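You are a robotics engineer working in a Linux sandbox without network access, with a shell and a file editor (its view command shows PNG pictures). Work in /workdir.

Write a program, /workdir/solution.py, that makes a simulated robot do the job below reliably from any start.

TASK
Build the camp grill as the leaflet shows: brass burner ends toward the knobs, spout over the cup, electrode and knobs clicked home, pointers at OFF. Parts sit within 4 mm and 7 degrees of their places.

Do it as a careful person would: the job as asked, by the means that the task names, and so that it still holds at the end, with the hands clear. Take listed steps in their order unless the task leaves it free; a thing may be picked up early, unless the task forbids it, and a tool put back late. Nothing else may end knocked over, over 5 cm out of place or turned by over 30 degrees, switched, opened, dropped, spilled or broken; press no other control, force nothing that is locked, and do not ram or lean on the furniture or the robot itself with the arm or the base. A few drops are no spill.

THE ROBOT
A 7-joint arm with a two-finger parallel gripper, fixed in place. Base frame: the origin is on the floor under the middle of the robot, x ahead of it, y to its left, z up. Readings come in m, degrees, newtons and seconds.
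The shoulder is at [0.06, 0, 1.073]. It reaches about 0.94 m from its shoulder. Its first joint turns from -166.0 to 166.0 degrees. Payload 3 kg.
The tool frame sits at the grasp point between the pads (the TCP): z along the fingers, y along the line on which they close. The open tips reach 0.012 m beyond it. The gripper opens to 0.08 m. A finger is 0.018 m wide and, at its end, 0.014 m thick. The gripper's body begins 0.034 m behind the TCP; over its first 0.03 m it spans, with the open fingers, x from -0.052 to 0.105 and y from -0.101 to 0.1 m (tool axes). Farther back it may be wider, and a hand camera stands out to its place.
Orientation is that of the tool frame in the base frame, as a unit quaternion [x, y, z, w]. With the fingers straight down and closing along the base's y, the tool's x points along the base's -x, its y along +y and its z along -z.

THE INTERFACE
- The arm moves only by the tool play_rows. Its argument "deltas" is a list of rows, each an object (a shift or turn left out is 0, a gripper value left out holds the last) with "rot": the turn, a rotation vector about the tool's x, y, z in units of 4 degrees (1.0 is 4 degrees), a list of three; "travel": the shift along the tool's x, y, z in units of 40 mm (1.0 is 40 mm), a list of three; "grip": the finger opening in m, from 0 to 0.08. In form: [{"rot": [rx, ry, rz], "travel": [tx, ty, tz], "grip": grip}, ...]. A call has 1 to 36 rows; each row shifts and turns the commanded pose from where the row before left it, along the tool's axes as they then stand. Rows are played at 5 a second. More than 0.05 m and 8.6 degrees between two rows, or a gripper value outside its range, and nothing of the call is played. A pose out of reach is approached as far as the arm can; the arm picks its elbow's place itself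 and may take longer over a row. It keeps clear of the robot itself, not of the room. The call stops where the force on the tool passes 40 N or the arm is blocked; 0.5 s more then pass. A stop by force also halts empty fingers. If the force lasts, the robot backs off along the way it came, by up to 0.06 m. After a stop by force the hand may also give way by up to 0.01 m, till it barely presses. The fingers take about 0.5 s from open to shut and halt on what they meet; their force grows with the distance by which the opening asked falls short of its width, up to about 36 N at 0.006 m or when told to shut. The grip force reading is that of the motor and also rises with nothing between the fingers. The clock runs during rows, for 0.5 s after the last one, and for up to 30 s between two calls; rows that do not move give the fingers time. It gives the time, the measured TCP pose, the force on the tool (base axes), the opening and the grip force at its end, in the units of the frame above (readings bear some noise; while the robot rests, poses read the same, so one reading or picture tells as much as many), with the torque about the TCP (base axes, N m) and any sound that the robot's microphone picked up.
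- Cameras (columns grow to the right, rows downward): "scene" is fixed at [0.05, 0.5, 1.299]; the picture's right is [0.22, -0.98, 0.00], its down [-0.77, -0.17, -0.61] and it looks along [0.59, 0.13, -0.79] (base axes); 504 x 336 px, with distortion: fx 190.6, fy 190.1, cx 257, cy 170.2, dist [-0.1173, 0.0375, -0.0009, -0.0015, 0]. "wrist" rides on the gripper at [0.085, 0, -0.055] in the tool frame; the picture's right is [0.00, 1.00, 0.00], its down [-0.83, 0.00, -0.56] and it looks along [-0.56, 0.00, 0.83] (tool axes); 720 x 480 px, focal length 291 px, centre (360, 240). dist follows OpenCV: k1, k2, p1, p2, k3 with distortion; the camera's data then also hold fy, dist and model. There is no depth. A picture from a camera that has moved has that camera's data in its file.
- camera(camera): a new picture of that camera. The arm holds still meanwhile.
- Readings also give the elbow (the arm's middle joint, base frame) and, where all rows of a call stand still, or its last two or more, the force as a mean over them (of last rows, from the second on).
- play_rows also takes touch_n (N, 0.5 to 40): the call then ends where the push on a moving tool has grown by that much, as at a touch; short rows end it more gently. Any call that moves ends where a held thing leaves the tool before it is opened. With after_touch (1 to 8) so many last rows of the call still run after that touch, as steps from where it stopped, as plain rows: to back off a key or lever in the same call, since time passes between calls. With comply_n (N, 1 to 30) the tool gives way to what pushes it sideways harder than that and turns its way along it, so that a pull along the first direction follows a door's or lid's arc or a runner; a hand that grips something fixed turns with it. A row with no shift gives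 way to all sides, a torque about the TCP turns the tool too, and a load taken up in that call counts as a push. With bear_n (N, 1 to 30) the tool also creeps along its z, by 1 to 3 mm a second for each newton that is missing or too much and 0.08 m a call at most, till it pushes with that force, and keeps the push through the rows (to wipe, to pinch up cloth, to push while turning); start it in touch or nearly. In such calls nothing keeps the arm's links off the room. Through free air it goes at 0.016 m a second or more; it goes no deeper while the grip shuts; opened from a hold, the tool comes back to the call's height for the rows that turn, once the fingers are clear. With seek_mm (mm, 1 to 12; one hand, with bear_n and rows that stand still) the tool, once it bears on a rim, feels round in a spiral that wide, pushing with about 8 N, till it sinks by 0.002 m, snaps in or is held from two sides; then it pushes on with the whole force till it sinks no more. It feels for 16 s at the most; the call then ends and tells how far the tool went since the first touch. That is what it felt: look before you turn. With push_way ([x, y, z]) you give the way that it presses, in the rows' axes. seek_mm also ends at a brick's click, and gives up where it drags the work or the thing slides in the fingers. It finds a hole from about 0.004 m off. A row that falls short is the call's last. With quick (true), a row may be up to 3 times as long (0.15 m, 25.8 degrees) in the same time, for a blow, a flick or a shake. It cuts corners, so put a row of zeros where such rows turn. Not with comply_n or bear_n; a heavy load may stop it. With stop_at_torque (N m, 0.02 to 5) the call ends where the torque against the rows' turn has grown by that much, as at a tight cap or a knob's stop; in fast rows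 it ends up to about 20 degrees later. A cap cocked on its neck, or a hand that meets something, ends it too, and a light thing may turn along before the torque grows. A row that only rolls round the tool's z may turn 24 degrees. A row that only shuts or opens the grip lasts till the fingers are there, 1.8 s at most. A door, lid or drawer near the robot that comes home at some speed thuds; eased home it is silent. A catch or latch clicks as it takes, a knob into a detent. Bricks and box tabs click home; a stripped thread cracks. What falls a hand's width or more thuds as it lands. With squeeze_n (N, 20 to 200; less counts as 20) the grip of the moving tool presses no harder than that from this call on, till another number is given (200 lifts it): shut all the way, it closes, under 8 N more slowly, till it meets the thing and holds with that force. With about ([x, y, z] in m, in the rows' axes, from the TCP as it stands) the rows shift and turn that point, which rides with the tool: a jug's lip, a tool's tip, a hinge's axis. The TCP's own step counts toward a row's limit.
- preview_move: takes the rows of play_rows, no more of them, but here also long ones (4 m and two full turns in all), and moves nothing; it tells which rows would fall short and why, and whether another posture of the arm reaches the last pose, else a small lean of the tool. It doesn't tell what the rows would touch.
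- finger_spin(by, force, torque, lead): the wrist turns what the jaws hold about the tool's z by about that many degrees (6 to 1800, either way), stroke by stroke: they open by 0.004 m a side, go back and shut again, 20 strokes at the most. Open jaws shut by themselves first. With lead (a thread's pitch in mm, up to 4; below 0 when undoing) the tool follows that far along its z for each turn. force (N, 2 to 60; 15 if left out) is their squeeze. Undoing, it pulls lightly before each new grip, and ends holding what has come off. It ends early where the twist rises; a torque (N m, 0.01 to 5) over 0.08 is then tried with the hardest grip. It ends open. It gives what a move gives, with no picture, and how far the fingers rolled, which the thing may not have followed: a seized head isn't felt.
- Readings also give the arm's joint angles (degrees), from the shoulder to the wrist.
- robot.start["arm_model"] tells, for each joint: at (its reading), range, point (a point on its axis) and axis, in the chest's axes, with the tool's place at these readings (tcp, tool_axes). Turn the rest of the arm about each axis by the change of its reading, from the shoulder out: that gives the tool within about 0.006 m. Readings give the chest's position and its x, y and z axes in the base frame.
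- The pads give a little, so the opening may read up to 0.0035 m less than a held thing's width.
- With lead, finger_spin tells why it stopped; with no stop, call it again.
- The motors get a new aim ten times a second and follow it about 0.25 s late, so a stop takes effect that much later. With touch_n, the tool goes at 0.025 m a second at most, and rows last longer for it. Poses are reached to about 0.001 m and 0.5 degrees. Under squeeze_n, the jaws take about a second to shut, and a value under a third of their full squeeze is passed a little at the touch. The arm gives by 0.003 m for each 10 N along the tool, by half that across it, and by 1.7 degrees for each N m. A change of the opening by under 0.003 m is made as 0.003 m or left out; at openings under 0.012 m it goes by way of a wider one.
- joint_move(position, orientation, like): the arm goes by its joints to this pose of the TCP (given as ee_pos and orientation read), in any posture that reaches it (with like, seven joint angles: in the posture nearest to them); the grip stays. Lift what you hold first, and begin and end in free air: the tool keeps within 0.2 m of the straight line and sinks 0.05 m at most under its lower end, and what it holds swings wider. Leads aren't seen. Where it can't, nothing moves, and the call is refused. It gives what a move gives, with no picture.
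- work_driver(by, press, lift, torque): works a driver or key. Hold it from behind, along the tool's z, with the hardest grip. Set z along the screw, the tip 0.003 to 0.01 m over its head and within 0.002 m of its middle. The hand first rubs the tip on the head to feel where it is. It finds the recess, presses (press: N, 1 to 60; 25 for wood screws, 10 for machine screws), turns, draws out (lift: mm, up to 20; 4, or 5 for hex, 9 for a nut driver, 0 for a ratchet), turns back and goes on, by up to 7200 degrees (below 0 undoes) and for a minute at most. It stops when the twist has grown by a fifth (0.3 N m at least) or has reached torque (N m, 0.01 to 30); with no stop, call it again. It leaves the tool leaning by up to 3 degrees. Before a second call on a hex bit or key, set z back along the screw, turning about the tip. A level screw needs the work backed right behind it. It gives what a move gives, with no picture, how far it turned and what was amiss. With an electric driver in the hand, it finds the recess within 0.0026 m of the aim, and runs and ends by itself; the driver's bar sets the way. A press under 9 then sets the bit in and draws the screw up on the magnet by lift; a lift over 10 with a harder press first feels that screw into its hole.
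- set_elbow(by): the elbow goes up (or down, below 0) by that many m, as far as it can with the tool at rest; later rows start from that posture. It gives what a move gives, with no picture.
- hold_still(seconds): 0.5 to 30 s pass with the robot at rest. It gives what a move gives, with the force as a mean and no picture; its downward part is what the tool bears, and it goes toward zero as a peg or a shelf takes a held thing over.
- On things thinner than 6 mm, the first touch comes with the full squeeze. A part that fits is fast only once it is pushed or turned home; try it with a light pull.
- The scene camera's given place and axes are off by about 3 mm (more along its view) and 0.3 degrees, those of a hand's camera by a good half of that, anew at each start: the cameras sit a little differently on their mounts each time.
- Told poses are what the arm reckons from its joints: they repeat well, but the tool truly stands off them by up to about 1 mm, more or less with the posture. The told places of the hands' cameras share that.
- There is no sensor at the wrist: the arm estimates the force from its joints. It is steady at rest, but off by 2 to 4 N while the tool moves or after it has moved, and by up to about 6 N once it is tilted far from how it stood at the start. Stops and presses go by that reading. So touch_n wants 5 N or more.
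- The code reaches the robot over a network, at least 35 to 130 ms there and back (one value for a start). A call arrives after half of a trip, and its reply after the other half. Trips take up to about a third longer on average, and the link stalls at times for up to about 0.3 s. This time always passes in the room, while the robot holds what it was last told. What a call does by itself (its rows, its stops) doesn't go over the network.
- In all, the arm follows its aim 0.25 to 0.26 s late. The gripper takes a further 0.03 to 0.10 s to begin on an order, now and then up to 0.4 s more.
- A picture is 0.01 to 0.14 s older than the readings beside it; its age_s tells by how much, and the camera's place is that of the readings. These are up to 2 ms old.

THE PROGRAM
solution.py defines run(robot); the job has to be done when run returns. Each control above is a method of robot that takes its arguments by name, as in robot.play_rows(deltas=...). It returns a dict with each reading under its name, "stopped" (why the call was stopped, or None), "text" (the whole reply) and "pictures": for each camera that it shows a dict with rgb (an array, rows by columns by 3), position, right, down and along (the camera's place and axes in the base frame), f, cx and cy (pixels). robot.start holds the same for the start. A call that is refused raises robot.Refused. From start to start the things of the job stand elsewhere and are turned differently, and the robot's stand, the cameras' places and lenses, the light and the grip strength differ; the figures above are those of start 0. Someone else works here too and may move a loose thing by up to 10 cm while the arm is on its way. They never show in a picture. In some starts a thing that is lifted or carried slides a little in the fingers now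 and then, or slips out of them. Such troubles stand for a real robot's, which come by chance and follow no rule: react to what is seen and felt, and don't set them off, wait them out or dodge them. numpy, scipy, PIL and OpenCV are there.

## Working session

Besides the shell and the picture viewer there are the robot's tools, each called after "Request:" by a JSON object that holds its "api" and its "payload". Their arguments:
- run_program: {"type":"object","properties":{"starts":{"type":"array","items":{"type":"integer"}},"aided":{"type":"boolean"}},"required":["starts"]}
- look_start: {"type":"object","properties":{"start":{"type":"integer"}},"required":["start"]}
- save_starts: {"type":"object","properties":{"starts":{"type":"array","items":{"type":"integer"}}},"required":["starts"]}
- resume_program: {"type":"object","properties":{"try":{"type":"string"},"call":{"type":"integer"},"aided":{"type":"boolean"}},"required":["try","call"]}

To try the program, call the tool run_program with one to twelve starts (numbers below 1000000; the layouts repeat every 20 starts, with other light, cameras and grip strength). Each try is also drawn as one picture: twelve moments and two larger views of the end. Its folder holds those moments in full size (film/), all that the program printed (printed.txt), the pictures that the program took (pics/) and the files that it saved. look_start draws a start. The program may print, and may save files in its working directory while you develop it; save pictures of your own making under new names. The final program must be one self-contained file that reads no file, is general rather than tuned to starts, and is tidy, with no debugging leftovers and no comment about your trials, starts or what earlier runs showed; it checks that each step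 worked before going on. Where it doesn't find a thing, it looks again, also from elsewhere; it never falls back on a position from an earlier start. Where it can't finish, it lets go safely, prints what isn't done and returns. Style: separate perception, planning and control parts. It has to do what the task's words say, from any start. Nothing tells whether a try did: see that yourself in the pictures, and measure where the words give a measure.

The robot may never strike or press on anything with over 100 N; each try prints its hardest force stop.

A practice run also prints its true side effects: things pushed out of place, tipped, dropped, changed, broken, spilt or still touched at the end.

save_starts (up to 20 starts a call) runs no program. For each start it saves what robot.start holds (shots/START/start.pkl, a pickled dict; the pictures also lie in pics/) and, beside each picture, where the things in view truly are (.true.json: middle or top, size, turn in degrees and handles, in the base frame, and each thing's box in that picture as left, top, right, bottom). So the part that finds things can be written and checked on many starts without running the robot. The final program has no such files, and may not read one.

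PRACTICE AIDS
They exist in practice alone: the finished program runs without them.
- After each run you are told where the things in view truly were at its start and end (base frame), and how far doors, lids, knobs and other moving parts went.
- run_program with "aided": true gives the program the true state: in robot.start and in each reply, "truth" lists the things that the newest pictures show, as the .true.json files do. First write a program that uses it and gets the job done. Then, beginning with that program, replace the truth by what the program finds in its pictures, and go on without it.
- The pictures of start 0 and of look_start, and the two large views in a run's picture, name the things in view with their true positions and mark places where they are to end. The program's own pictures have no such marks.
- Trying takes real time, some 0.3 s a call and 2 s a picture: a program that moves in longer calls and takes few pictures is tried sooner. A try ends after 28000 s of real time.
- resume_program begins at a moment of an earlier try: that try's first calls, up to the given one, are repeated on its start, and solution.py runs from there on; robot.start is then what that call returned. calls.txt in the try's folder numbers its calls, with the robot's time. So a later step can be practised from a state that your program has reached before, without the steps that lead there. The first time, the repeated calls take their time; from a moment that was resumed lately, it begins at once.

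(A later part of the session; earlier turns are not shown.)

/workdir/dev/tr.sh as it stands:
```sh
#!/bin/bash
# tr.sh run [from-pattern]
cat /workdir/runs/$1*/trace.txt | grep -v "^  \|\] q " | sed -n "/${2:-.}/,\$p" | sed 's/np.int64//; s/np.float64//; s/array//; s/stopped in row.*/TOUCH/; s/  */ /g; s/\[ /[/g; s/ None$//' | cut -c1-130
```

```bash
cd /workdir; dev/tr.sh 020_start0 | head -32; echo; dev/tr.sh 020_start4 | head -30; echo; dev/tr.sh 020_start1/ 2>/dev/null | head -1;  cat runs/020_start1/trace.txt | grep -v "\] q " | cut -c1-130| head -48
```

```text
[37|v9] plan electrode ('36.0', 4.5, ([0. , 18.2, 22. ]), 'h-69', 'p0', 17)
[43|v10] refit electrode 0.80 [-1.5 -0. -0.5 -0. 1.9 0. ] z748.2
[43|v10] plan electrode ('36.7', 4.5, ([0. , 18.2, 22. ]), 'h-67', 'p0', 17)
[47|v11] refit electrode 0.74 [0.4 -0. 0.1 -0. -0.6 -0. ] z748.2
[51|v11] sink -5 err [0.1 0.5 2.2] [0.3 0.2 -0.1] F [-0.7 -0.2 0.4] TOUCH
[54|v11] plan electrode ('1.3', (27), ([0. , 7.5, 28. ]), 'h-148', 'p0', None)
[58|v12] refit electrode 0.16 [0. 0. 0. 0. 0. 0.] z747.2
[58|v12] >> the electrode is not where it was
[58|v12] RECOVER the electrode is not where it was None [185.8 565.5 854.3]
[74|v15] refit plate tray 0.83 [0.3 3.9 -0. 0. -0. 0.3] z737.1
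[74|v15] refit cooking plate 0.47 [-1.9 2.2 -1.6 0.1 0. 0.1] z744.0
[74|v15] refit grease cup 0.47 [-1.7 2. -0.8 0. -0. 0.3] z741.2
[74|v15] refit knob 0.73 [1.1 3.4 -0.1 -0. -0. 3. ] z741.2
[74|v15] refit knob 0.11 [0. 0. 0. 0. 0. 0.] z740.9
[74|v15] refit electrode 0.15 [0. 0. 0. 0. 0. 0.] z747.2
[74|v15] stray electrode [(([165.1, 544.5, 747.6]), '172 90')] TRUE [(' electrode', [0.165, 0.545, 0.75], -8.0, 90)]
[74|v15] stray knob [(([94.7, 623. , 755.3]), '-44 0'), (array([149.3, 606.4, 755.8]), '-42 0')] TRUE [('grill knob', [0.095, 0.62
[75|v15] plan electrode ('12.4', 4.5, ([0. , 18.2, 22. ]), 'h-98', 'p0', 11)
[79|v16] refit electrode 0.74 [-0.3 -0. -0.2 -0. 0.6 0. ] z747.6
[79|v16] plan electrode ('12.6', 4.5, ([0. , 18.2, 22. ]), 'h-98', 'p0', 11)
[83|v17] refit electrode 0.71 [0.1 0.2 -0.2 -0. -0.1 -0. ] z747.8
[87|v17] sink -5 err [-0.4 -0. 2.6] [-0.2 -0. 0.1] F [0.5 -0.5 -0.1] TOUCH
[90|v17] plan electrode ('1.5', (27), ([0. , 7.5, 24. ]), 'h-78', 'p0', None)
[95|v18] refit electrode 0.26 [0. 0. 0. 0. 0. 0.] z747.6
[95|v18] >> the electrode is not where it was
[95|v18] RECOVER the electrode is not where it was None [163.2 565.9 855.1]
[113|v21] refit plate tray 0.83 [-0.2 0.3 0. 0. -0. -0. ] z737.1
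[113|v21] refit long wind guard 0.74 [-0.1 5.3 0.3 -0. 0. 0.3] z740.2
[113|v21] refit cooking plate 0.82 [-1.8 5. -3.4 0. -0. 0.1] z740.6
[113|v21] refit grease cup 0.42 [0.1 1.8 -0.6 0. -0. 0. ] z740.6
[113|v21] refit knob 0.76 [-0.4 0.4 -0.1 -0. 0. -0.4] z741.1
[113|v21] refit electrode 0.20 [0. 0. 0. 0. 0. 0.] z747.6

[37|v9] plan electrode ('12.1', 4.5, ([0. , 18.2, 22. ]), 'h34', 'p0', 12)
[42|v10] refit electrode 0.80 [-0.2 -0. 0.1 0. 0.8 0. ] z751.5
[42|v10] plan electrode ('12.1', 4.5, ([0. , 18.2, 22. ]), 'h35', 'p0', 12)
[47|v11] refit electrode 0.77 [0.3 -0.1 -0.2 -0. -0.4 -0. ] z751.4
[51|v11] sink -5 err [-0.4 0.1 -1. ] [-0.4 -0. -0.1] F [0.8 -0.6 2.7] TOUCH
[54|v11] plan electrode ('1.5', (27), ([0. , 10.6, 24. ]), 'h34', 'p20', None)
[58|v12] refit electrode 0.28 [0. 0. 0. 0. 0. 0.] z750.2
[58|v12] >> the electrode is not where it was
[58|v12] RECOVER the electrode is not where it was None [116.7 502.4 861.5]
[75|v15] refit plate tray 0.76 [0.1 -0.1 0.2 0. -0. -0. ] z741.3
[75|v15] refit long wind guard 0.74 [0.7 0.6 0.4 0. -0. 1.1] z744.6
[75|v15] refit cooking plate 0.75 [0.2 0.1 0.5 0.1 -0.1 0. ] z745.9
[75|v15] refit grease cup 0.80 [0.8 -0.1 0.2 -0. -0. 0.4] z744.1
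[75|v15] refit knob 0.78 [0.2 0.1 -0. -0. -0. 0.9] z745.2
[75|v15] refit knob 0.72 [0.2 0. 0.3 0. -0. 0.1] z745.3
[75|v15] refit electrode 0.27 [0. 0. 0. 0. 0. 0.] z750.2
[75|v15] stray electrode [(([95.4, 486.2, 751. ]), '-54 90')] TRUE [(' electrode', [0.096, 0.486, 0.75], 126.0, 90)]
[76|v15] plan electrode
[76|v15] >> the electrode can't be gripped where it lies
[76|v15] RECOVER the electrode can't be gripped where it lies None [99.5 509.8 892.4]
[94|v18] refit plate tray 0.83 [0. -0.2 -0.1 0. -0.1 0. ] z741.2
[94|v18] refit long wind guard 0.83 [-0.2 -1.1 -0.1 0. 0. -0.7] z744.5
[94|v18] refit cooking plate 0.77 [-0.3 0.1 0.2 -0. 0. -0. ] z746.0
[94|v18] refit grease cup 0.85 [-0.4 0.1 0.5 0. -0. 0.1] z744.6
[94|v18] refit knob 0.80 [0.2 -0. 0.2 -0. -0. 0.3] z745.4
[94|v18] refit knob 0.71 [0.1 -0.1 0.2 0. 0. -0.8] z745.5
[94|v18] refit electrode 0.83 [0. 0.4 0.1 -0. 0.3 0. ] z751.4
[95|v18] plan electrode
[95|v18] >> the electrode can't be gripped where it lies
[95|v18] RECOVER the electrode can't be gripped where it lies None [80.9 516.7 902.2]

[37|v9] plan electrode ('3.0', np.int64(27), array([ 0. ,  7.5, 28. ]), 'h-55', 'p0', None)
[43|v10] refit electrode 0.76 [-0.6 -0.   0.3  0.   0.8 -0. ] z751.2
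[43|v10] plan electrode ('3.0', np.int64(27), array([ 0. ,  7.5, 28. ]), 'h-55', 'p0', None)
[48|v11] refit electrode 0.75 [-0.   0.1 -0.6 -0.  -0.3 -0. ] z751.3
[51|v11] sink 6 err [-0.5 -0.   6.8] [-0.1  0.1  0.3] F [ 1.3 -0.7 -0.5] None
[52|v11] sink 0 err [ 0.   0.4 -0.8] [-0.1  0.1  0.3] F [ 0.6  1.  -1.5] None
[57|v12] hold 0.66 [-0.1  0.  -0.4 -0.   0.   0. ] o11.4 F [ 0.7  1.  -2.5]
[62|v13] hold 0.74 [ 0.   0.1 -0.1 -0.   0.  -0. ] o11.4 F [-2.9  1.5 -4.1]
[62|v13] refit firebox 0.80 [-1.5 -0.9 -1.1  0.  -0.1  0. ] z739.8
[64|v13] sink 19 err [-0.2  0.1 19.4] [-0.  -0.1  0.1] F [ 0.5  0.2 -2.3] None
[66|v14] hold 0.72 [ 0.4  0.  -0.2 -0.   2.3  0. ] o11.4 F [ 0.3  0.2 -2.4]
[66|v14] refit firebox 0.80 [ 0.3  0.3 -0.   0.1 -0.1  0. ] z739.8
[70|v14] sink -5 err [-0.3 -0.2  0.4] [-0.1  0.4  0.2] F [-0.6  0.  -0.7] stopped in row 6: the force on
[73|v14] put short 0.4 clicks 0
[74|v14] plan electrode ('0.0', np.int64(27), array([ 0.,  0., 29.]), 'h43', 'p1', None)
[79|v15] refit electrode 0.87 [ 0.4 -1.6 -0.  -0.  -0.   0. ] z812.2
[79|v15] plan electrode ('0.0', np.int64(27), array([ 0.,  0., 29.]), 'h43', 'p1', None)
[84|v16] refit electrode 0.79 [ 0.2  0.1  0.2  0.  -0.   0.3] z812.4
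[87|v16] sink 6 err [0.1 0.1 6.1] [-0.1 -0.  -0.1] F [-0.2  0.5  0.6] None
[88|v16] sink 0 err [ 0.2 -0.  -0. ] [-0.1 -0.  -0.2] F [-0.5  1.1 -0.3] None
[93|v17] hold 0.65 [ 0.8  0.1 -1.3  0.1 -3.   0. ] o12.0 F [ 0.2  0.4 -1.8]
[98|v18] hold 0.74 [ 0.2  0.  -0.   0.   0.   0. ] o12.0 F [-1.1  0.4 -1.7]
[98|v18] refit firebox 0.78 [ 0.8  0.5  1.4 -0.1  0.1 -0.1] z741.1
[100|v18] sink 19 err [-0.1  0.2 18.8] [-0.1  0.1 -0.3] F [-1.5  0.2 -0.2] None
[102|v19] hold 0.73 [ 0.2  0.  -0.1  0.   0.   0. ] o12.0 F [-1.5  0.3 -0.3]
[102|v19] refit firebox 0.79 [ 0.   0.3  0.1 -0.   0.  -0. ] z741.2
[106|v19] sink -5 err [0.1 0.4 1.3] [-0.  -0.2 -0.3] F [ 0.1 -1.   1. ] stopped in row 7: the force on
[110|v19] put short 0.2 clicks 1
[112|v20] refit firebox 0.85 [ 0.  -0.6 -0.2 -0.1  0.   0. ] z741.1
[112|v20] refit electrode 0.90 [-1.   0.4 -0.1 -0.  -0.   0.2] z763.8
[112|v20] >> electrode in place
[112|v20] seat electrode [ 0.1 -0.3  0.3]
[113|v20] plan burner ('1.3', np.int64(34), array([ 0.,  0., 16.]), 'h-45', 'p0', None)
[117|v21] refit burner 0.82 [-1.6  0.2  1.1 -0.  -0.  -0.1] z744.9
[117|v21] plan burner ('1.3', np.int64(34), array([ 0.,  0., 16.]), 'h-45', 'p0', None)
[121|v22] refit burner 0.81 [-0.1  0.1  0.6 -0.   0.   0. ] z745.5
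[124|v22] sink 6 err [0.6 0.4 6. ] [-0.   0.1  0.1] F [0.  0.5 0.4] None
[125|v22] sink 0 err [-0.   0.3  0.2] [-0.   0.1  0.1] F [-0.7  1.   1.4] None
[130|v23] hold 0.79 [ 0.   0.1 -0.3  0.   0.1  0. ] o19.5 F [ 0.9  0.6 -4.6]
[134|v24] hold 0.76 [ 0.  -0.  -0.   0.   0.   0.1] o19.5 F [ 0.8  0.  -3.2]
[134|v24] refit firebox 0.76 [-0.2  0.3  0.2  0.   0.   0. ] z741.3
[136|v24] sink 21 err [ 0.3 -0.2 21. ] [ 0.  -0.   0.1] F [ 0.8 -0.2 -1.5] None
[138|v25] hold 0.78 [ 0.1  0.  -0.1  0.   0.  -0. ] o19.5 F [ 0.9 -0.2 -1.5]
[138|v25] refit firebox 0.71 [0.1 0.3 0.2 0.  0.  0. ] z741.4
[142|v25] sink -5 err [0.2 0.1 0.6] [0.1 0.1 0.1] F [ 1.7  0.7 -0.3] stopped in row 7: the force on
[145|v25] put short 0.6 clicks 1
[147|v26] refit firebox 0.75 [ 0.1 -0.1 -0.2  0.  -0.  -0.1] z741.2
[147|v26] refit burner 0.81 [ 0.2  0.  -0.1  0.  -0.   0.1] z770.9
```

```bash
cd /workdir; ls; wc -l src/*; cat src/00_head.py src/10_geometry.py src/20_models.py src/25_kinds.py
```

```text
dev
pics
runs
shots
solution.py
src
start0
tmp
   15 src/00_head.py
  214 src/10_geometry.py
  221 src/20_models.py
  118 src/25_kinds.py
  215 src/30_fit.py
  153 src/35_search.py
  173 src/40_world.py
   72 src/50_kinematics.py
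   44 src/55_relief.py
  216 src/60_planner.py
   91 src/70_arm.py
  134 src/75_scout.py
  145 src/80_hands.py
   81 src/90_job.py
 1892 total
"""Builds the camp grill with the wrist camera's help.

Order of work, as on the leaflet: electrode, burners, flame shields, grease cup,
knobs, cooking plate, wind guards.
"""

from dataclasses import dataclass, replace
from functools import cached_property
from itertools import product

import cv2
import numpy as np
from scipy.ndimage import minimum_filter
from scipy.spatial import ConvexHull
from scipy.spatial.transform import Rotation
# ----------------------------------------------------------------------------
# Geometry: poses are 4 x 4 matrices, lengths are in mm and angles in degrees
# ----------------------------------------------------------------------------

UP = np.array([0.0, 0.0, 1.0])


def unit(v):
    v = np.asarray(v, float)
    return v / np.maximum(np.linalg.norm(v, axis=-1, keepdims=True), 1e-12)


def frame(rotation=None, position=(0, 0, 0)):
    pose = np.eye(4)
    if rotation is not None:
        pose[:3, :3] = rotation
    pose[:3, 3] = position
    return pose


def shift(x=0.0, y=0.0, z=0.0):
    return frame(None, (x, y, z))


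def turn(x=0.0, y=0.0, z=0.0):
    """The turn by a rotation vector."""
    return frame(cv2.Rodrigues(np.radians([x, y, z]).astype(float))[0])


def planar(x, y, z, yaw):
    return shift(x, y, z) @ turn(z=yaw)


def inverse(pose):
    return frame(pose[:3, :3].T, -pose[:3, :3].T @ pose[:3, 3])


def apply(pose, points):
    return np.asarray(points, float) @ pose[:3, :3].T + pose[:3, 3]


def rotation_vector(pose):
    return np.degrees(Rotation.from_matrix(pose[:3, :3]).as_rotvec())


def from_twist(twist):
    return shift(*twist[:3]) @ turn(*twist[3:])


def to_twist(pose):
    return np.r_[pose[:3, 3], rotation_vector(pose)]


def yaw_of(pose):
    return np.degrees(np.arctan2(pose[1, 0], pose[0, 0]))


def tilt_of(pose):
    return np.degrees(np.arccos(np.clip(pose[2, 2], -1, 1)))


def wrap(angle):
    return (angle + 180.0) % 360.0 - 180.0


def gap(a, b):
    """Distance and angle between two poses."""
    twist = to_twist(inverse(a) @ b)
    return np.linalg.norm(twist[:3]), np.linalg.norm(twist[3:])


def blend(a, b, share):
    between = a @ turn(*(share * rotation_vector(inverse(a) @ b)))
    between[:3, 3] = a[:3, 3] + share * (b[:3, 3] - a[:3, 3])
    return between


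def raised(pose, height):
    return shift(z=height) @ pose


def grid_of(*axes):
    """All combinations of the values, one in each row."""
    return np.stack(np.meshgrid(*axes, indexing="ij"), -1).reshape(-1, len(axes)).astype(float)


def ring_points(centre, axis, radius, count):
    """Points round an axis, with their tangents."""
    first = unit(np.cross(axis, np.eye(3)[np.abs(axis).argmin()]))
    second = np.cross(unit(axis), first)
    angle = (np.arange(count)[:, None] + 0.5) * 2 * np.pi / count
    return (centre + radius * (np.cos(angle) * first + np.sin(angle) * second),
            np.cos(angle) * second - np.sin(angle) * first)


class Shape:
    """A rigid thing: convex solids, the edges that show in pictures, and coloured spots."""

    def __init__(self, spacing):
        self.spacing = spacing
        self.planes, self.corners, self.rods, self.paints = [], [], [], []
        self.points = np.zeros((0, 3))
        self.tangents = np.zeros((0, 3))
        self.edge_ids = np.zeros(0, int)
        self.fine = np.zeros(0, bool)

    def _add_edge(self, points, tangents, fine=False):
        self.fine = np.r_[self.fine, np.full(len(points), fine)]
        number = self.edge_ids.max(initial=-1) + 1
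        self.points = np.vstack([self.points, points])
        self.tangents = np.vstack([self.tangents, np.broadcast_to(tangents, points.shape)])
        self.edge_ids = np.r_[self.edge_ids, np.full(len(points), number)]

    def _between(self, a, b):
        count = max(2, round(np.linalg.norm(b - a) / self.spacing))
        return a + (np.arange(count)[:, None] + 0.7) / (count + 0.4) * (b - a)

    def line(self, *corners):
        corners = np.array(corners, float)
        for a, b in zip(corners[:-1], corners[1:]):
            self._add_edge(self._between(a, b), unit(b - a))

    def loop(self, *corners):
        self.line(*corners, corners[0])

    def rectangle(self, xs, ys, z):
        self.loop((xs[0], ys[0], z), (xs[1], ys[0], z), (xs[1], ys[1], z), (xs[0], ys[1], z))

    def circle(self, centre, radius, axis=UP, fine=False):
        """A fine one counts only from close by, once the pose is nearly right."""
        self._add_edge(*ring_points(centre, axis, radius, max(8, 2 * round(np.pi * radius / self.spacing))), fine)

    def solid(self, corners):
        corners = np.array(corners, float)
        self.planes.append(np.unique(ConvexHull(corners).equations.round(5), axis=0))
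        self.corners.append(corners)

    def block(self, xs, ys, zs):
        self.solid(grid_of(xs, ys, zs))

    def rod(self, a, b, radius, outline=True):
        """A cylinder from a to b; its outline depends on where it is seen from."""
        a, b = np.array(a, float), np.array(b, float)
        self.solid(np.vstack([ring_points(end, b - a, radius, 12)[0] for end in (a, b)]))
        if outline:
            self.rods.append((self._between(a, b), unit(b - a), radius))

    def paint(self, colour, xs, ys, zs):
        self.paints.append((colour, grid_of(xs, ys, zs)))

    def attach(self, other, pose, with_marks):
        """Takes in the solids of another shape, and its edges and colours if asked."""
        self.planes += [planes @ inverse(pose) for planes in other.planes]
        self.corners += [apply(pose, corners) for corners in other.corners]
        if with_marks:
            self._add_edge(apply(pose, other.points), other.tangents @ pose[:3, :3].T, other.fine)
            self.rods += [(apply(pose, core), pose[:3, :3] @ axis, radius) for core, axis, radius in other.rods]
            self.paints += [(colour, apply(pose, points)) for colour, points in other.paints]

    @cached_property
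    def hull(self):
        corners = np.vstack(self.corners)
        return corners[ConvexHull(corners).vertices]

    @cached_property
    def middle(self):
        return (self.hull.min(0) + self.hull.max(0)) / 2

    def edges_from(self, eye):
        """Edge points and their tangents, with the rods' outlines as seen from eye."""
        points, tangents = [self.points], [self.tangents]
        for core, axis, radius in self.rods:
            across = np.cross(axis, eye - core[0])
            share = radius / max(np.linalg.norm(across), 1e-6)
            if share < 0.7:
                for side in (-1, 1):
                    normal = share * np.cross(unit(across), axis) + side * np.sqrt(1 - share ** 2) * unit(across)
                    points.append(core + radius * normal)
                    tangents.append(np.tile(axis, (len(core), 1)))
        return np.vstack(points), np.vstack(tangents)

    def hides(self, eye, points, margin=-0.25):
        """Which points lie behind the solids, grown by margin, as seen from eye."""
        hidden = np.zeros(len(points), bool)
        rays = (points - eye).astype(np.float32)
        spans = np.maximum(np.linalg.norm(rays, axis=1), 1e-6)
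        nearest = np.clip(rays @ (self.middle - eye) / spans ** 2, 0, 1)[:, None] * rays + eye - self.middle
        if not (np.linalg.norm(nearest, axis=1) < np.linalg.norm(self.hull - self.middle, axis=1).max() + 1).any():
            return hidden
        for planes in self.planes:
            room = (margin - planes[:, 3] - planes[:, :3] @ eye).astype(np.float32)[:, None]
            rate = planes[:, :3].astype(np.float32) @ rays.T
            rate[rate == 0] = 1e-9
            share = room / rate
            enter = np.where(rate < 0, share, 0).max(0)
            leave = np.where(rate > 0, share, 1).min(0)
            hidden |= np.maximum(enter, 0) < np.minimum(leave, 1)
        return hidden

    def touches(self, points, margin):
        """Whether any of the points lies in the solids, grown by margin."""
        return any(((planes[:, :3] @ points.T + planes[:, 3:]).max(0) < margin).any() for planes in self.planes)

    def skin(self, spacing):
        """Points that cover the solids' faces, at most about spacing apart."""
        points = []
        for corners in self.corners:
            for a, b, c in corners[ConvexHull(corners).simplices]:
                counts = [int(np.linalg.norm(end - a) / spacing) + 2 for end in (b, c)]
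                shares = grid_of(*(np.linspace(0, 1, count) for count in counts))
                shares[shares.sum(1) > 1] /= shares[shares.sum(1) > 1].sum(1, keepdims=True)
                points.append(a + shares @ [b - a, c - a])
        points = np.vstack(points)
        return points[np.unique(np.round(points / (0.7 * spacing)), axis=0, return_index=True)[1]]
# ----------------------------------------------------------------------------
# Models: each thing has its origin in the middle of its underside
# ----------------------------------------------------------------------------

TABLE_TOP = 740.0
TRAY_FLOOR = 4.0
SIDES = (-1, 1)
POSTS = [(95 * end, 78 * side) for end in SIDES for side in SIDES]
POST_TOP = 82
FINGER_TIP = 12.0


def finger_shape(opening, margin=0.0):
    """Both fingers in the tool frame."""
    shape = Shape(1.5)
    xs, inner = (-9 - margin, 9 + margin), opening / 2
    for side in SIDES:
        shape.block(xs, (side * (inner - margin), side * (inner + 14.3 + margin)), (-6 - margin, FINGER_TIP))
        shape.solid([(x, side * (inner + y), z) for x in xs
                     for y, z in ((8 - margin, -6), (15.5 + margin, -6), (26.5 + margin, -22),
                                  (26.5 + margin, -45), (12 - 3 * margin, -45))])
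    return shape


def hand_shape():
    """The gripper's body, the camera and the wrist in the tool frame."""
    shape = Shape(4)
    shape.solid([(x * half, y, z) for x in SIDES for y in (-102, 102) for half, z in ((22, -34), (32, -60), (32, -105))])
    shape.block((-53, -20), (-15, 15), (-100, -43))
    shape.block((64, 106), (-19, 19), (-90, -39))
    shape.block((20, 100), (-19, 19), (-110, -62))
    shape.rod((0, 0, -100), (0, 0, -250), 55)
    return shape


def firebox_shape():
    """x points to the knobs, y away from the cup holder."""
    shape = Shape(4)
    shape.rectangle((-119.9, 119.9), (-89.85, 89.85), 73.9)
    shape.rectangle((-117.1, 117.1), (-87.1, 87.1), 73.9)
    shape.rectangle((-117, 117), (-87, 87), 20.3)
    shape.line((120, -89.85, 59), (190, -89.85, 59), (190, 89.85, 59), (120, 89.85, 59))
    shape.rectangle((-32, 32), (-141.5, -94.5), 44.5)
    shape.block((-120, 120), (-90, 90), (16, 20))
    shape.block((120, 190), (-90, 90), (16, 59))
    shape.block((-32, 32), (-141.5, -94.5), (25, 29))
    shape.paint("dark", (145, 185), (-20, 0, 20), (59,))
    shape.paint("red", (-118.5, 118.5), (-60, -20, 20, 60), (74,))
    shape.paint("red", (-60, -20, 20, 60), (-88.5, 88.5), (74,))
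    shape.paint("red", (-70, -50, 50, 70), (-90, 90), (45,))
    shape.paint("red", (-120,), (-30, 0, 30), (45,))
    shape.rod((0, 0, 20), (0, 0, 32), 7.4)
    shape.spacing = 2
    shape.circle((0, 0, 31.8), 7.35)
    shape.circle((0, 0, 31.8), 3.45)
    for x, y in POSTS:
        shape.circle((x, y, 81.8), 8)
        shape.circle((x, y, 81.8), 4.4)
    shape.spacing = 4
    for x, y in POSTS:
        shape.rod((x, y, 20), (x, y, POST_TOP), 8)
    for side in SIDES:
        shape.block((-120, 120), (87 * side, 90 * side), (20, 74))
        shape.block((117 * side, 120 * side), (-90, 90), (20, 74))
        shape.block((29 * side, 32 * side), (-141.5, -94.5), (29, 44))
        shape.block((-32, 32), (-118 + 21 * side, -118 + 23.5 * side), (29, 44))
        shape.block((161.3, 168.7), (42 * side, 48 * side), (59, 74.5))
        shape.rectangle((161.8, 168.2), (42.5 * side, 47.5 * side), 75)
        shape.block((83.5 * side, 98 * side), (93, 102), (55, 82))
        for end in SIDES:
            shape.block((123 * end, 132 * end), (54 * side, 68.5 * side), (55, 82))
            shape.block((101.3 * end, 117 * end), (22.5 * side, 67.5 * side), (20, 52))
            shape.line((101.4 * end, 22.5 * side, 51.8), (101.4 * end, 67.5 * side, 51.8))
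            shape.line((116.8 * end, 26 * side, 52), (116.8 * end, 64 * side, 52))
            for y in (45 + 20.5 * end, 45 + 22.5 * end):
                shape.block((104.5 * side, 117 * side), (y - 1, y + 1), (52, 61))
                shape.block((104.5 * side, 117 * side), (-y - 1, -y + 1), (52, 61))
        for x in (-75, 55):
            shape.block((x - 5, x + 5), (32 * side, 58 * side), (20, 28.5))
            for end in SIDES:
                shape.line((x + 4.7 * end, 34 * side, 28.4), (x + 4.7 * end, 56 * side, 28.4))
                shape.block((x - 5, x + 5), (45 * side + 11 * end, 45 * side + 13.5 * end), (28, 39))
    return shape


def tray_shape(width, holder=False):
    """y points to the end where the wind guards stand."""
    shape = Shape(5)
    x, y = width / 2, 165
    shape.rectangle((-x, x), (-y, y), 14)
    shape.rectangle((3 - x, x - 3), (3 - y, y - 3), 14)
    shape.rectangle((3 - x, x - 3), (3 - y, y - 3), TRAY_FLOOR)
    shape.block((-x, x), (-y, y), (0, TRAY_FLOOR))
    for side in SIDES:
        shape.block((-x, x), (side * y, side * (y - 3)), (0, 14))
        shape.block((side * x, side * (x - 3)), (-y, y), (0, 14))
    shape.paint("tan", (3 - x, x - 3), (-140, -70, 0, 70, 140), (14,))
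    shape.paint("tan", (-90, -30, 30, 90), (3 - y, y - 3), (14,))
    if holder:
        for x, y, _ in ring_points((19.5, -135, 0), UP, 6.2, 8)[0]:
            shape.block((x - 1.5, x + 1.5), (y - 1.5, y + 1.5), (TRAY_FLOOR, 15))
    return shape


def leaflet_shape():
    """The sheet leans back along y; two dark drawings lie near its lower edge."""
    shape = Shape(12)
    sheet = shift(0, -96.5, 5.5) @ turn(x=54.3)
    corners = apply(sheet, [(-210, 0, 0), (210, 0, 0), (210, 322, 0), (-210, 322, 0)])
    shape.loop(*corners)
    shape.spacing = 3
    shape.loop(*apply(sheet, [(62, 25, 0), (148, 25, 0), (148, 73, 0), (62, 73, 0)]))
    shape.solid([*corners, (-210, 97, 0), (210, 97, 0)])
    shape.paints.append(("dark", apply(sheet, grid_of((-120, -100, 75, 95, 115), (55,), (0,)))))
    shape.paints.append(("red", apply(sheet, [(-135, 34, 0), (-100, 24, 0), (-85, 20, 0), (-72, 17, 0)])))
    shape.paints.append(("white", apply(sheet, grid_of((-185, -30, 30, 185), (25, 55), (0,)))))
    return shape


def electrode_shape():
    """The thick pin points down."""
    shape = Shape(1.5)
    shape.rod((0, 0, 0), (0, 0, 9.5), 2.4)
    shape.rod((0, 0, 9.5), (0, 0, 36), 6.5)
    shape.rod((0, 0, 36), (0, 0, 44), 1.0)
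    shape.circle((0, 0, 0.2), 2.3)
    shape.circle((0, 0, 9.6), 6.3)
    shape.circle((0, 0, 36.3), 6.3)
    shape.paints.append(("white", np.vstack([ring_points((0, 0, z), UP, 6.5, 12)[0] for z in (15, 23, 31)])))
    shape.paint("white", (-3, 3), (-3, 3), (37,))
    return shape


def burner_shape():
    """The brass end points along x."""
    shape = Shape(4)
    shape.solid([(x + end * inset, side * (10 - inset), z) for x, end in ((-100, 1), (74.8, -1)) for side in SIDES
                 for inset, z in ((0, 0), (0, 13.5), (2, 16))])
    shape.rectangle((-98.8, 74), (-8.8, 8.8), 15.2)
    shape.spacing = 2
    shape.rod((75, 0, 8), (99.7, 0, 8), 7.4)
    shape.circle((99.7, 0, 8), 7.3, (1, 0, 0))
    for x, y in grid_of(61.7 - 7.015 * np.arange(23), (-4, 4)):
        shape.circle((x, y, 16), 1.25, fine=True)
    shape.paint("brass", (81, 87, 93), (-3, 3), (15,))
    shape.paint("steel", (-85, -45, -5, 35, 65), (0,), (16,))
    return shape


def shield_shape():
    shape = Shape(4)
    profile = [(-20, 0), (-20, 10), (0, 19), (20, 10), (20, 0)]
    shape.solid([(x, y, z) for x in (-115.5, 115.5) for y, z in profile])
    for y, z in profile:
        shape.line((-115.5, y, z), (115.5, y, z))
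    shape.spacing = 2
    for end in SIDES:
        shape.line(*[(115.5 * end, y, z) for y, z in profile[1:-1]])
    shape.paint("dark", np.linspace(-108, 108, 9), (-13, 13), (13.5,))
    return shape


def cup_shape():
    shape = Shape(2)
    shape.solid([*grid_of((-25, 25), (-19.6, 19.6), (0, 35.8)), *grid_of((-27.6, 27.6), (-17, 17), (0, 35.8))])
    for side in SIDES:
        for x, y in ((27.7, 19.7), (26.4, 18.4)):
            shape.line((-23, y * side, 35.8), (23, y * side, 35.8))
            shape.line((x * side, -15, 35.8), (x * side, 15, 35.8))
        shape.line((-22, 19.5 * side, 0.5), (22, 19.5 * side, 0.5))
        shape.line((27.5 * side, -14, 0.5), (27.5 * side, 14, 0.5))
    shape.paint("steel", (-18, 0, 18), (-10, 10), (35.8,))
    return shape


def knob_shape():
    """The orange pointer lies along -x."""
    shape = Shape(1.5)
    shape.rod((0, 0, 1.7), (0, 0, 14.3), 16.6)
    shape.rod((0, 0, 0), (0, 0, 18.2), 15.4, outline=False)
    shape.circle((0, 0, 1.7), 16.65)
    shape.circle((0, 0, 18.1), 15.85)
    shape.block((-15.2, 15.2), (-5.3, 5.3), (18, 28.1))
    shape.rectangle((-15.3, 15.3), (-5.5, 5.5), 28.2)
    shape.rectangle((-15.2, -1.8), (-2.05, 2.05), 29.4)
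    shape.paint("orange", (-13, -9, -5), (0,), (29.4,))
    shape.paint("dark", (3, 8, 13), (0,), (29,))
    shape.paint("dark", (-7, 0, 7), (-11, 11), (18.4,))
    return shape


def plate_shape():
    """The spout points along -y; the origin is level with the ends of the four pins."""
    shape = Shape(4)
    shape.block((-117.7, 117.7), (-87.8, 87.8), (9, 12.7))
    shape.block((-12, 12), (-104, -87), (9, 12.5))
    shape.block((-117.7, 117.7), (84.4, 87.8), (12, 30))
    shape.line((-12, -88, 12.5), (-12, -104, 12.5), (12, -104, 12.5), (12, -88, 12.5))
    for side in SIDES:
        shape.block((114.4 * side, 117.7 * side), (-87.8, 87.8), (12, 30))
        shape.block((12 * side, 117.7 * side), (-87.8, -84.4), (12, 30))
        for x, y, z in ((117.7, 87.8, 30), (114.4, 84.4, 30), (114.4, 84.4, 12.7), (117.7, 87.8, 9)):
            shape.line((0, y, z), (x * side, y, z), (x * side, -y, z), (12 * side, -y, z))
    for x, y in POSTS:
        shape.rod((x, y, 0), (x, y, 9), 3, outline=False)
    shape.paint("dark", (-100, -35, 35, 100), (-70, 0, 70), (13,))
    shape.paint("dark", (-6, 6), (-100, -95), (13,))
    return shape


def guard_shape(length):
    shape = Shape(3)
    half = length / 2
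    profile = [(-half, 0), (-half, 52), (16 - half, 68), (half - 16, 68), (half, 52), (half, 0)]
    shape.solid([(x, y, z) for y in (-1.4, 1.4) for x, z in profile])
    for side in SIDES:
        shape.loop(*[(x, 1.35 * side, z) for x, z in profile])
    shape.spacing = 0.08        # seen edge-on, only the corners tell where it is along its length
    for x, z in profile[1:-1]:
        shape.line((x, -0.8, z), (x, 0.8, z))
    return shape
# ----------------------------------------------------------------------------
# Models: how each kind of thing rests, is gripped and is seated
# ----------------------------------------------------------------------------

def tool_down(heading, pitch=0.0):
    """Fingers down with the camera looking toward heading; pitch leans the fingers that way."""
    return turn(z=heading) @ turn(y=180 - pitch)


@dataclass(eq=False)
class Grip:
    tool: np.ndarray            # the tool's pose in the part's frame
    width: float
    cost: float = 0.0
    tilt: float = 0.0           # how far the part is tipped up while it is carried


@dataclass(eq=False)
class Kind:
    name: str
    shape: Shape
    count: int = 1
    span: float = 360.0         # the turn after which it looks the same
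    round: bool = False
    rests: tuple = (frame(),)   # how it may lie on a level top
    tumbles: tuple = ()         # how else it may lie after a fall
    tops: tuple = ()            # the heights at which things may lie on it
    grips: tuple = ()
    presses: tuple = ()         # where the fingertips may rest on it to slide it
    seats: tuple = ()           # its places in the firebox's frame
    entry: float = 0.0          # how far above its seat it meets its guides
    way_in: tuple = ()          # the poses through which it goes into its guides, in the seat's frame
    aside: float = 0.0          # how far from the side the first close look is taken
    squeeze: float = 200.0
    push: float = 0.0           # the force that clicks it home


def turned_alike(kind, pose, step=30):
    """The poses at which a part sits just as well as at this one; a round one is turned in steps."""
    return [pose @ turn(z=angle) for angle in np.arange(0, 360, step if kind.round else kind.span)]


def pinches(points, headings, width, pitches=(0,), cost=0.0, reach_cost=0.01):
    """Grips from above; those near the part's middle and with an upright tool cost least."""
    return [Grip(shift(*point) @ tool_down(heading, pitch), width,
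                 cost + reach_cost * np.hypot(*point[:2]) + abs(pitch) / 30)
            for point in points for heading in headings for pitch in pitches]


ALONG_Y, ALONG_X, ALL_ROUND = (0, 180), (90, 270), range(0, 360, 30)
LEANS = (0, -10, 10, -20, 20)
ON_ITS_SIDE = shift(0, 22, 6.5) @ turn(x=90)


def electrode_grips():
    lying = [Grip(inverse(ON_ITS_SIDE) @ shift(0, -along, 14 + abs(pitch) / 6.5) @ tool_down(90, pitch), 13,
                  abs(pitch) / 30 + abs(along - 2) / 10)
             for along in (2, 6, -2) for pitch in (0, -10, 10, 20)]
    return pinches([(0, 0, 29)], ALL_ROUND, 13, (0, -15, 15)) + lying


def electrode_presses():
    return [Grip(inverse(ON_ITS_SIDE) @ shift(0, -along, 12.7 + FINGER_TIP) @ tool_down(heading), 4.5, abs(along) / 10)
            for along in (0, -7, 7) for heading in ALONG_X]


def tipped(angle):
    """The plate in its own frame, opened like a lid about its back pins, or its front pins for an angle below 0."""
    hinge = shift(0, 78 * np.sign(angle), 2.5)
    return raised(hinge, 10 * np.sin(np.radians(abs(angle)))) @ turn(x=-angle) @ inverse(hinge)


def plate_grips():
    """Held level by its rim the plate pries the fingers open, so it is carried hanging."""
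    return [Grip(shift(x, 86 * side, 26) @ tool_down(heading), 4, (40 - tilt) / 8 + (x / 25) ** 2, -side * tilt)
            for x, side in ((0, 1), (-25, 1), (25, 1), (-20, -1), (20, -1), (-35, -1), (35, -1))
            for heading in ALONG_Y for tilt in (40, 34, 28, 22, 15)]


def guard_kind(name, length, seats):
    """A guard has little play lengthwise: one corner goes in first and is slid to its channel's end."""
    corner = shift(length / 2)
    slanted = corner @ turn(y=np.degrees(7 / length)) @ inverse(corner)
    way_in = [shift(x, 0, z) @ slanted for x, z in ((-3, 26), (-3, 18), (2.2, 18))] + [shift(2.2, 0, 10), shift(0, 0, 8)]
    points = grid_of(np.linspace(22 - length / 2, length / 2 - 22, 7), (0,), (61,))
    grips = [grip for pitch in (12, 22, 0, -12, 32, -22, 42)
             for grip in pinches(points, ALONG_Y, 2.8, (pitch,), (abs(pitch - 12) - abs(pitch)) / 30, 0.025)]
    return Kind(name, guard_shape(length), len(seats), 180, seats=seats, entry=22, way_in=way_in, aside=60,
                tumbles=[turn(x=90), turn(x=-90)], grips=grips)


FIREBOX = Kind("firebox", firebox_shape(), tops=(20, 59, 74))
LEAFLET = Kind("leaflet", leaflet_shape())
BURNER_TRAY = Kind("burner tray", tray_shape(260), span=180, tops=(TRAY_FLOOR,))
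PLATE_TRAY = Kind("plate tray", tray_shape(270, holder=True), span=180, tops=(TRAY_FLOOR,))
ELECTRODE = Kind("electrode", electrode_shape(), round=True, rests=(shift(z=2), ON_ITS_SIDE), grips=electrode_grips(),
                 presses=electrode_presses(), seats=(shift(0, 0, 22.5),), entry=9, push=25)
BURNER = Kind("burner", burner_shape(), 2, seats=tuple(shift(0, 45 * side, 29) for side in SIDES), entry=11,
              tumbles=[turn(x=angle) for angle in (90, 180, 270)], tops=(16,),
              grips=pinches(grid_of((0, -20, 20, -40, 40), (0,), (16,)), ALONG_Y, 20, LEANS))
SHIELD = Kind("flame shield", shield_shape(), 2, 180, seats=tuple(shift(0, 45 * side, 52) for side in SIDES), entry=10,
              tumbles=[turn(x=156), turn(x=-156)], tops=(19,),
              grips=pinches(grid_of((0, -25, 25, -50, 50), (0,), (14,)), ALONG_Y, 40)
              + pinches(grid_of((0, -25, 25, -50, 50), (0,), (15.2,)), ALONG_Y, 40, (-10, 10), 0.6),
              presses=pinches([(0, 14 * side, 16.7 + FINGER_TIP) for side in SIDES], ALONG_X, 70, LEANS))
CUP = Kind("grease cup", cup_shape(), span=180, seats=(shift(0, -118, 29),), entry=16, squeeze=20,
           tumbles=[turn(x=90), turn(x=-90), turn(y=90), turn(y=-90), turn(x=180)],
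           grips=pinches([(0, 0, 31)], ALONG_X, 55.2, LEANS)
           + pinches([(-27, 0, 31), (27, 0, 31)], ALONG_X, 1.2, LEANS, 1.0)
           + pinches([(0, -19, 31), (0, 19, 31)], ALONG_Y, 1.2, LEANS, 1.0))
KNOB = Kind("knob", knob_shape(), 2, seats=tuple(shift(165, 45 * side, 61.5) for side in SIDES), entry=14, push=25,
            tumbles=[turn(x=angle) for angle in (90, 135, 180, 225, 270)],
            grips=pinches([(0, 0, 31.8)], ALONG_Y, 11) + pinches([(0, 0, 15)], ALL_ROUND, 33, cost=1.5))
PLATE = Kind("cooking plate", plate_shape(), seats=(shift(0, 0, 73.3),), entry=9, tops=(12.7, 30), grips=plate_grips())
SHORT_GUARD = guard_kind("short wind guard", 130, tuple(planar(127.7 * end, 0, 60, 90) for end in SIDES))
LONG_GUARD = guard_kind("long wind guard", 190, (shift(0, 97.8, 60),))

ORDER = (ELECTRODE, BURNER, SHIELD, CUP, KNOB, PLATE, SHORT_GUARD, LONG_GUARD)
```

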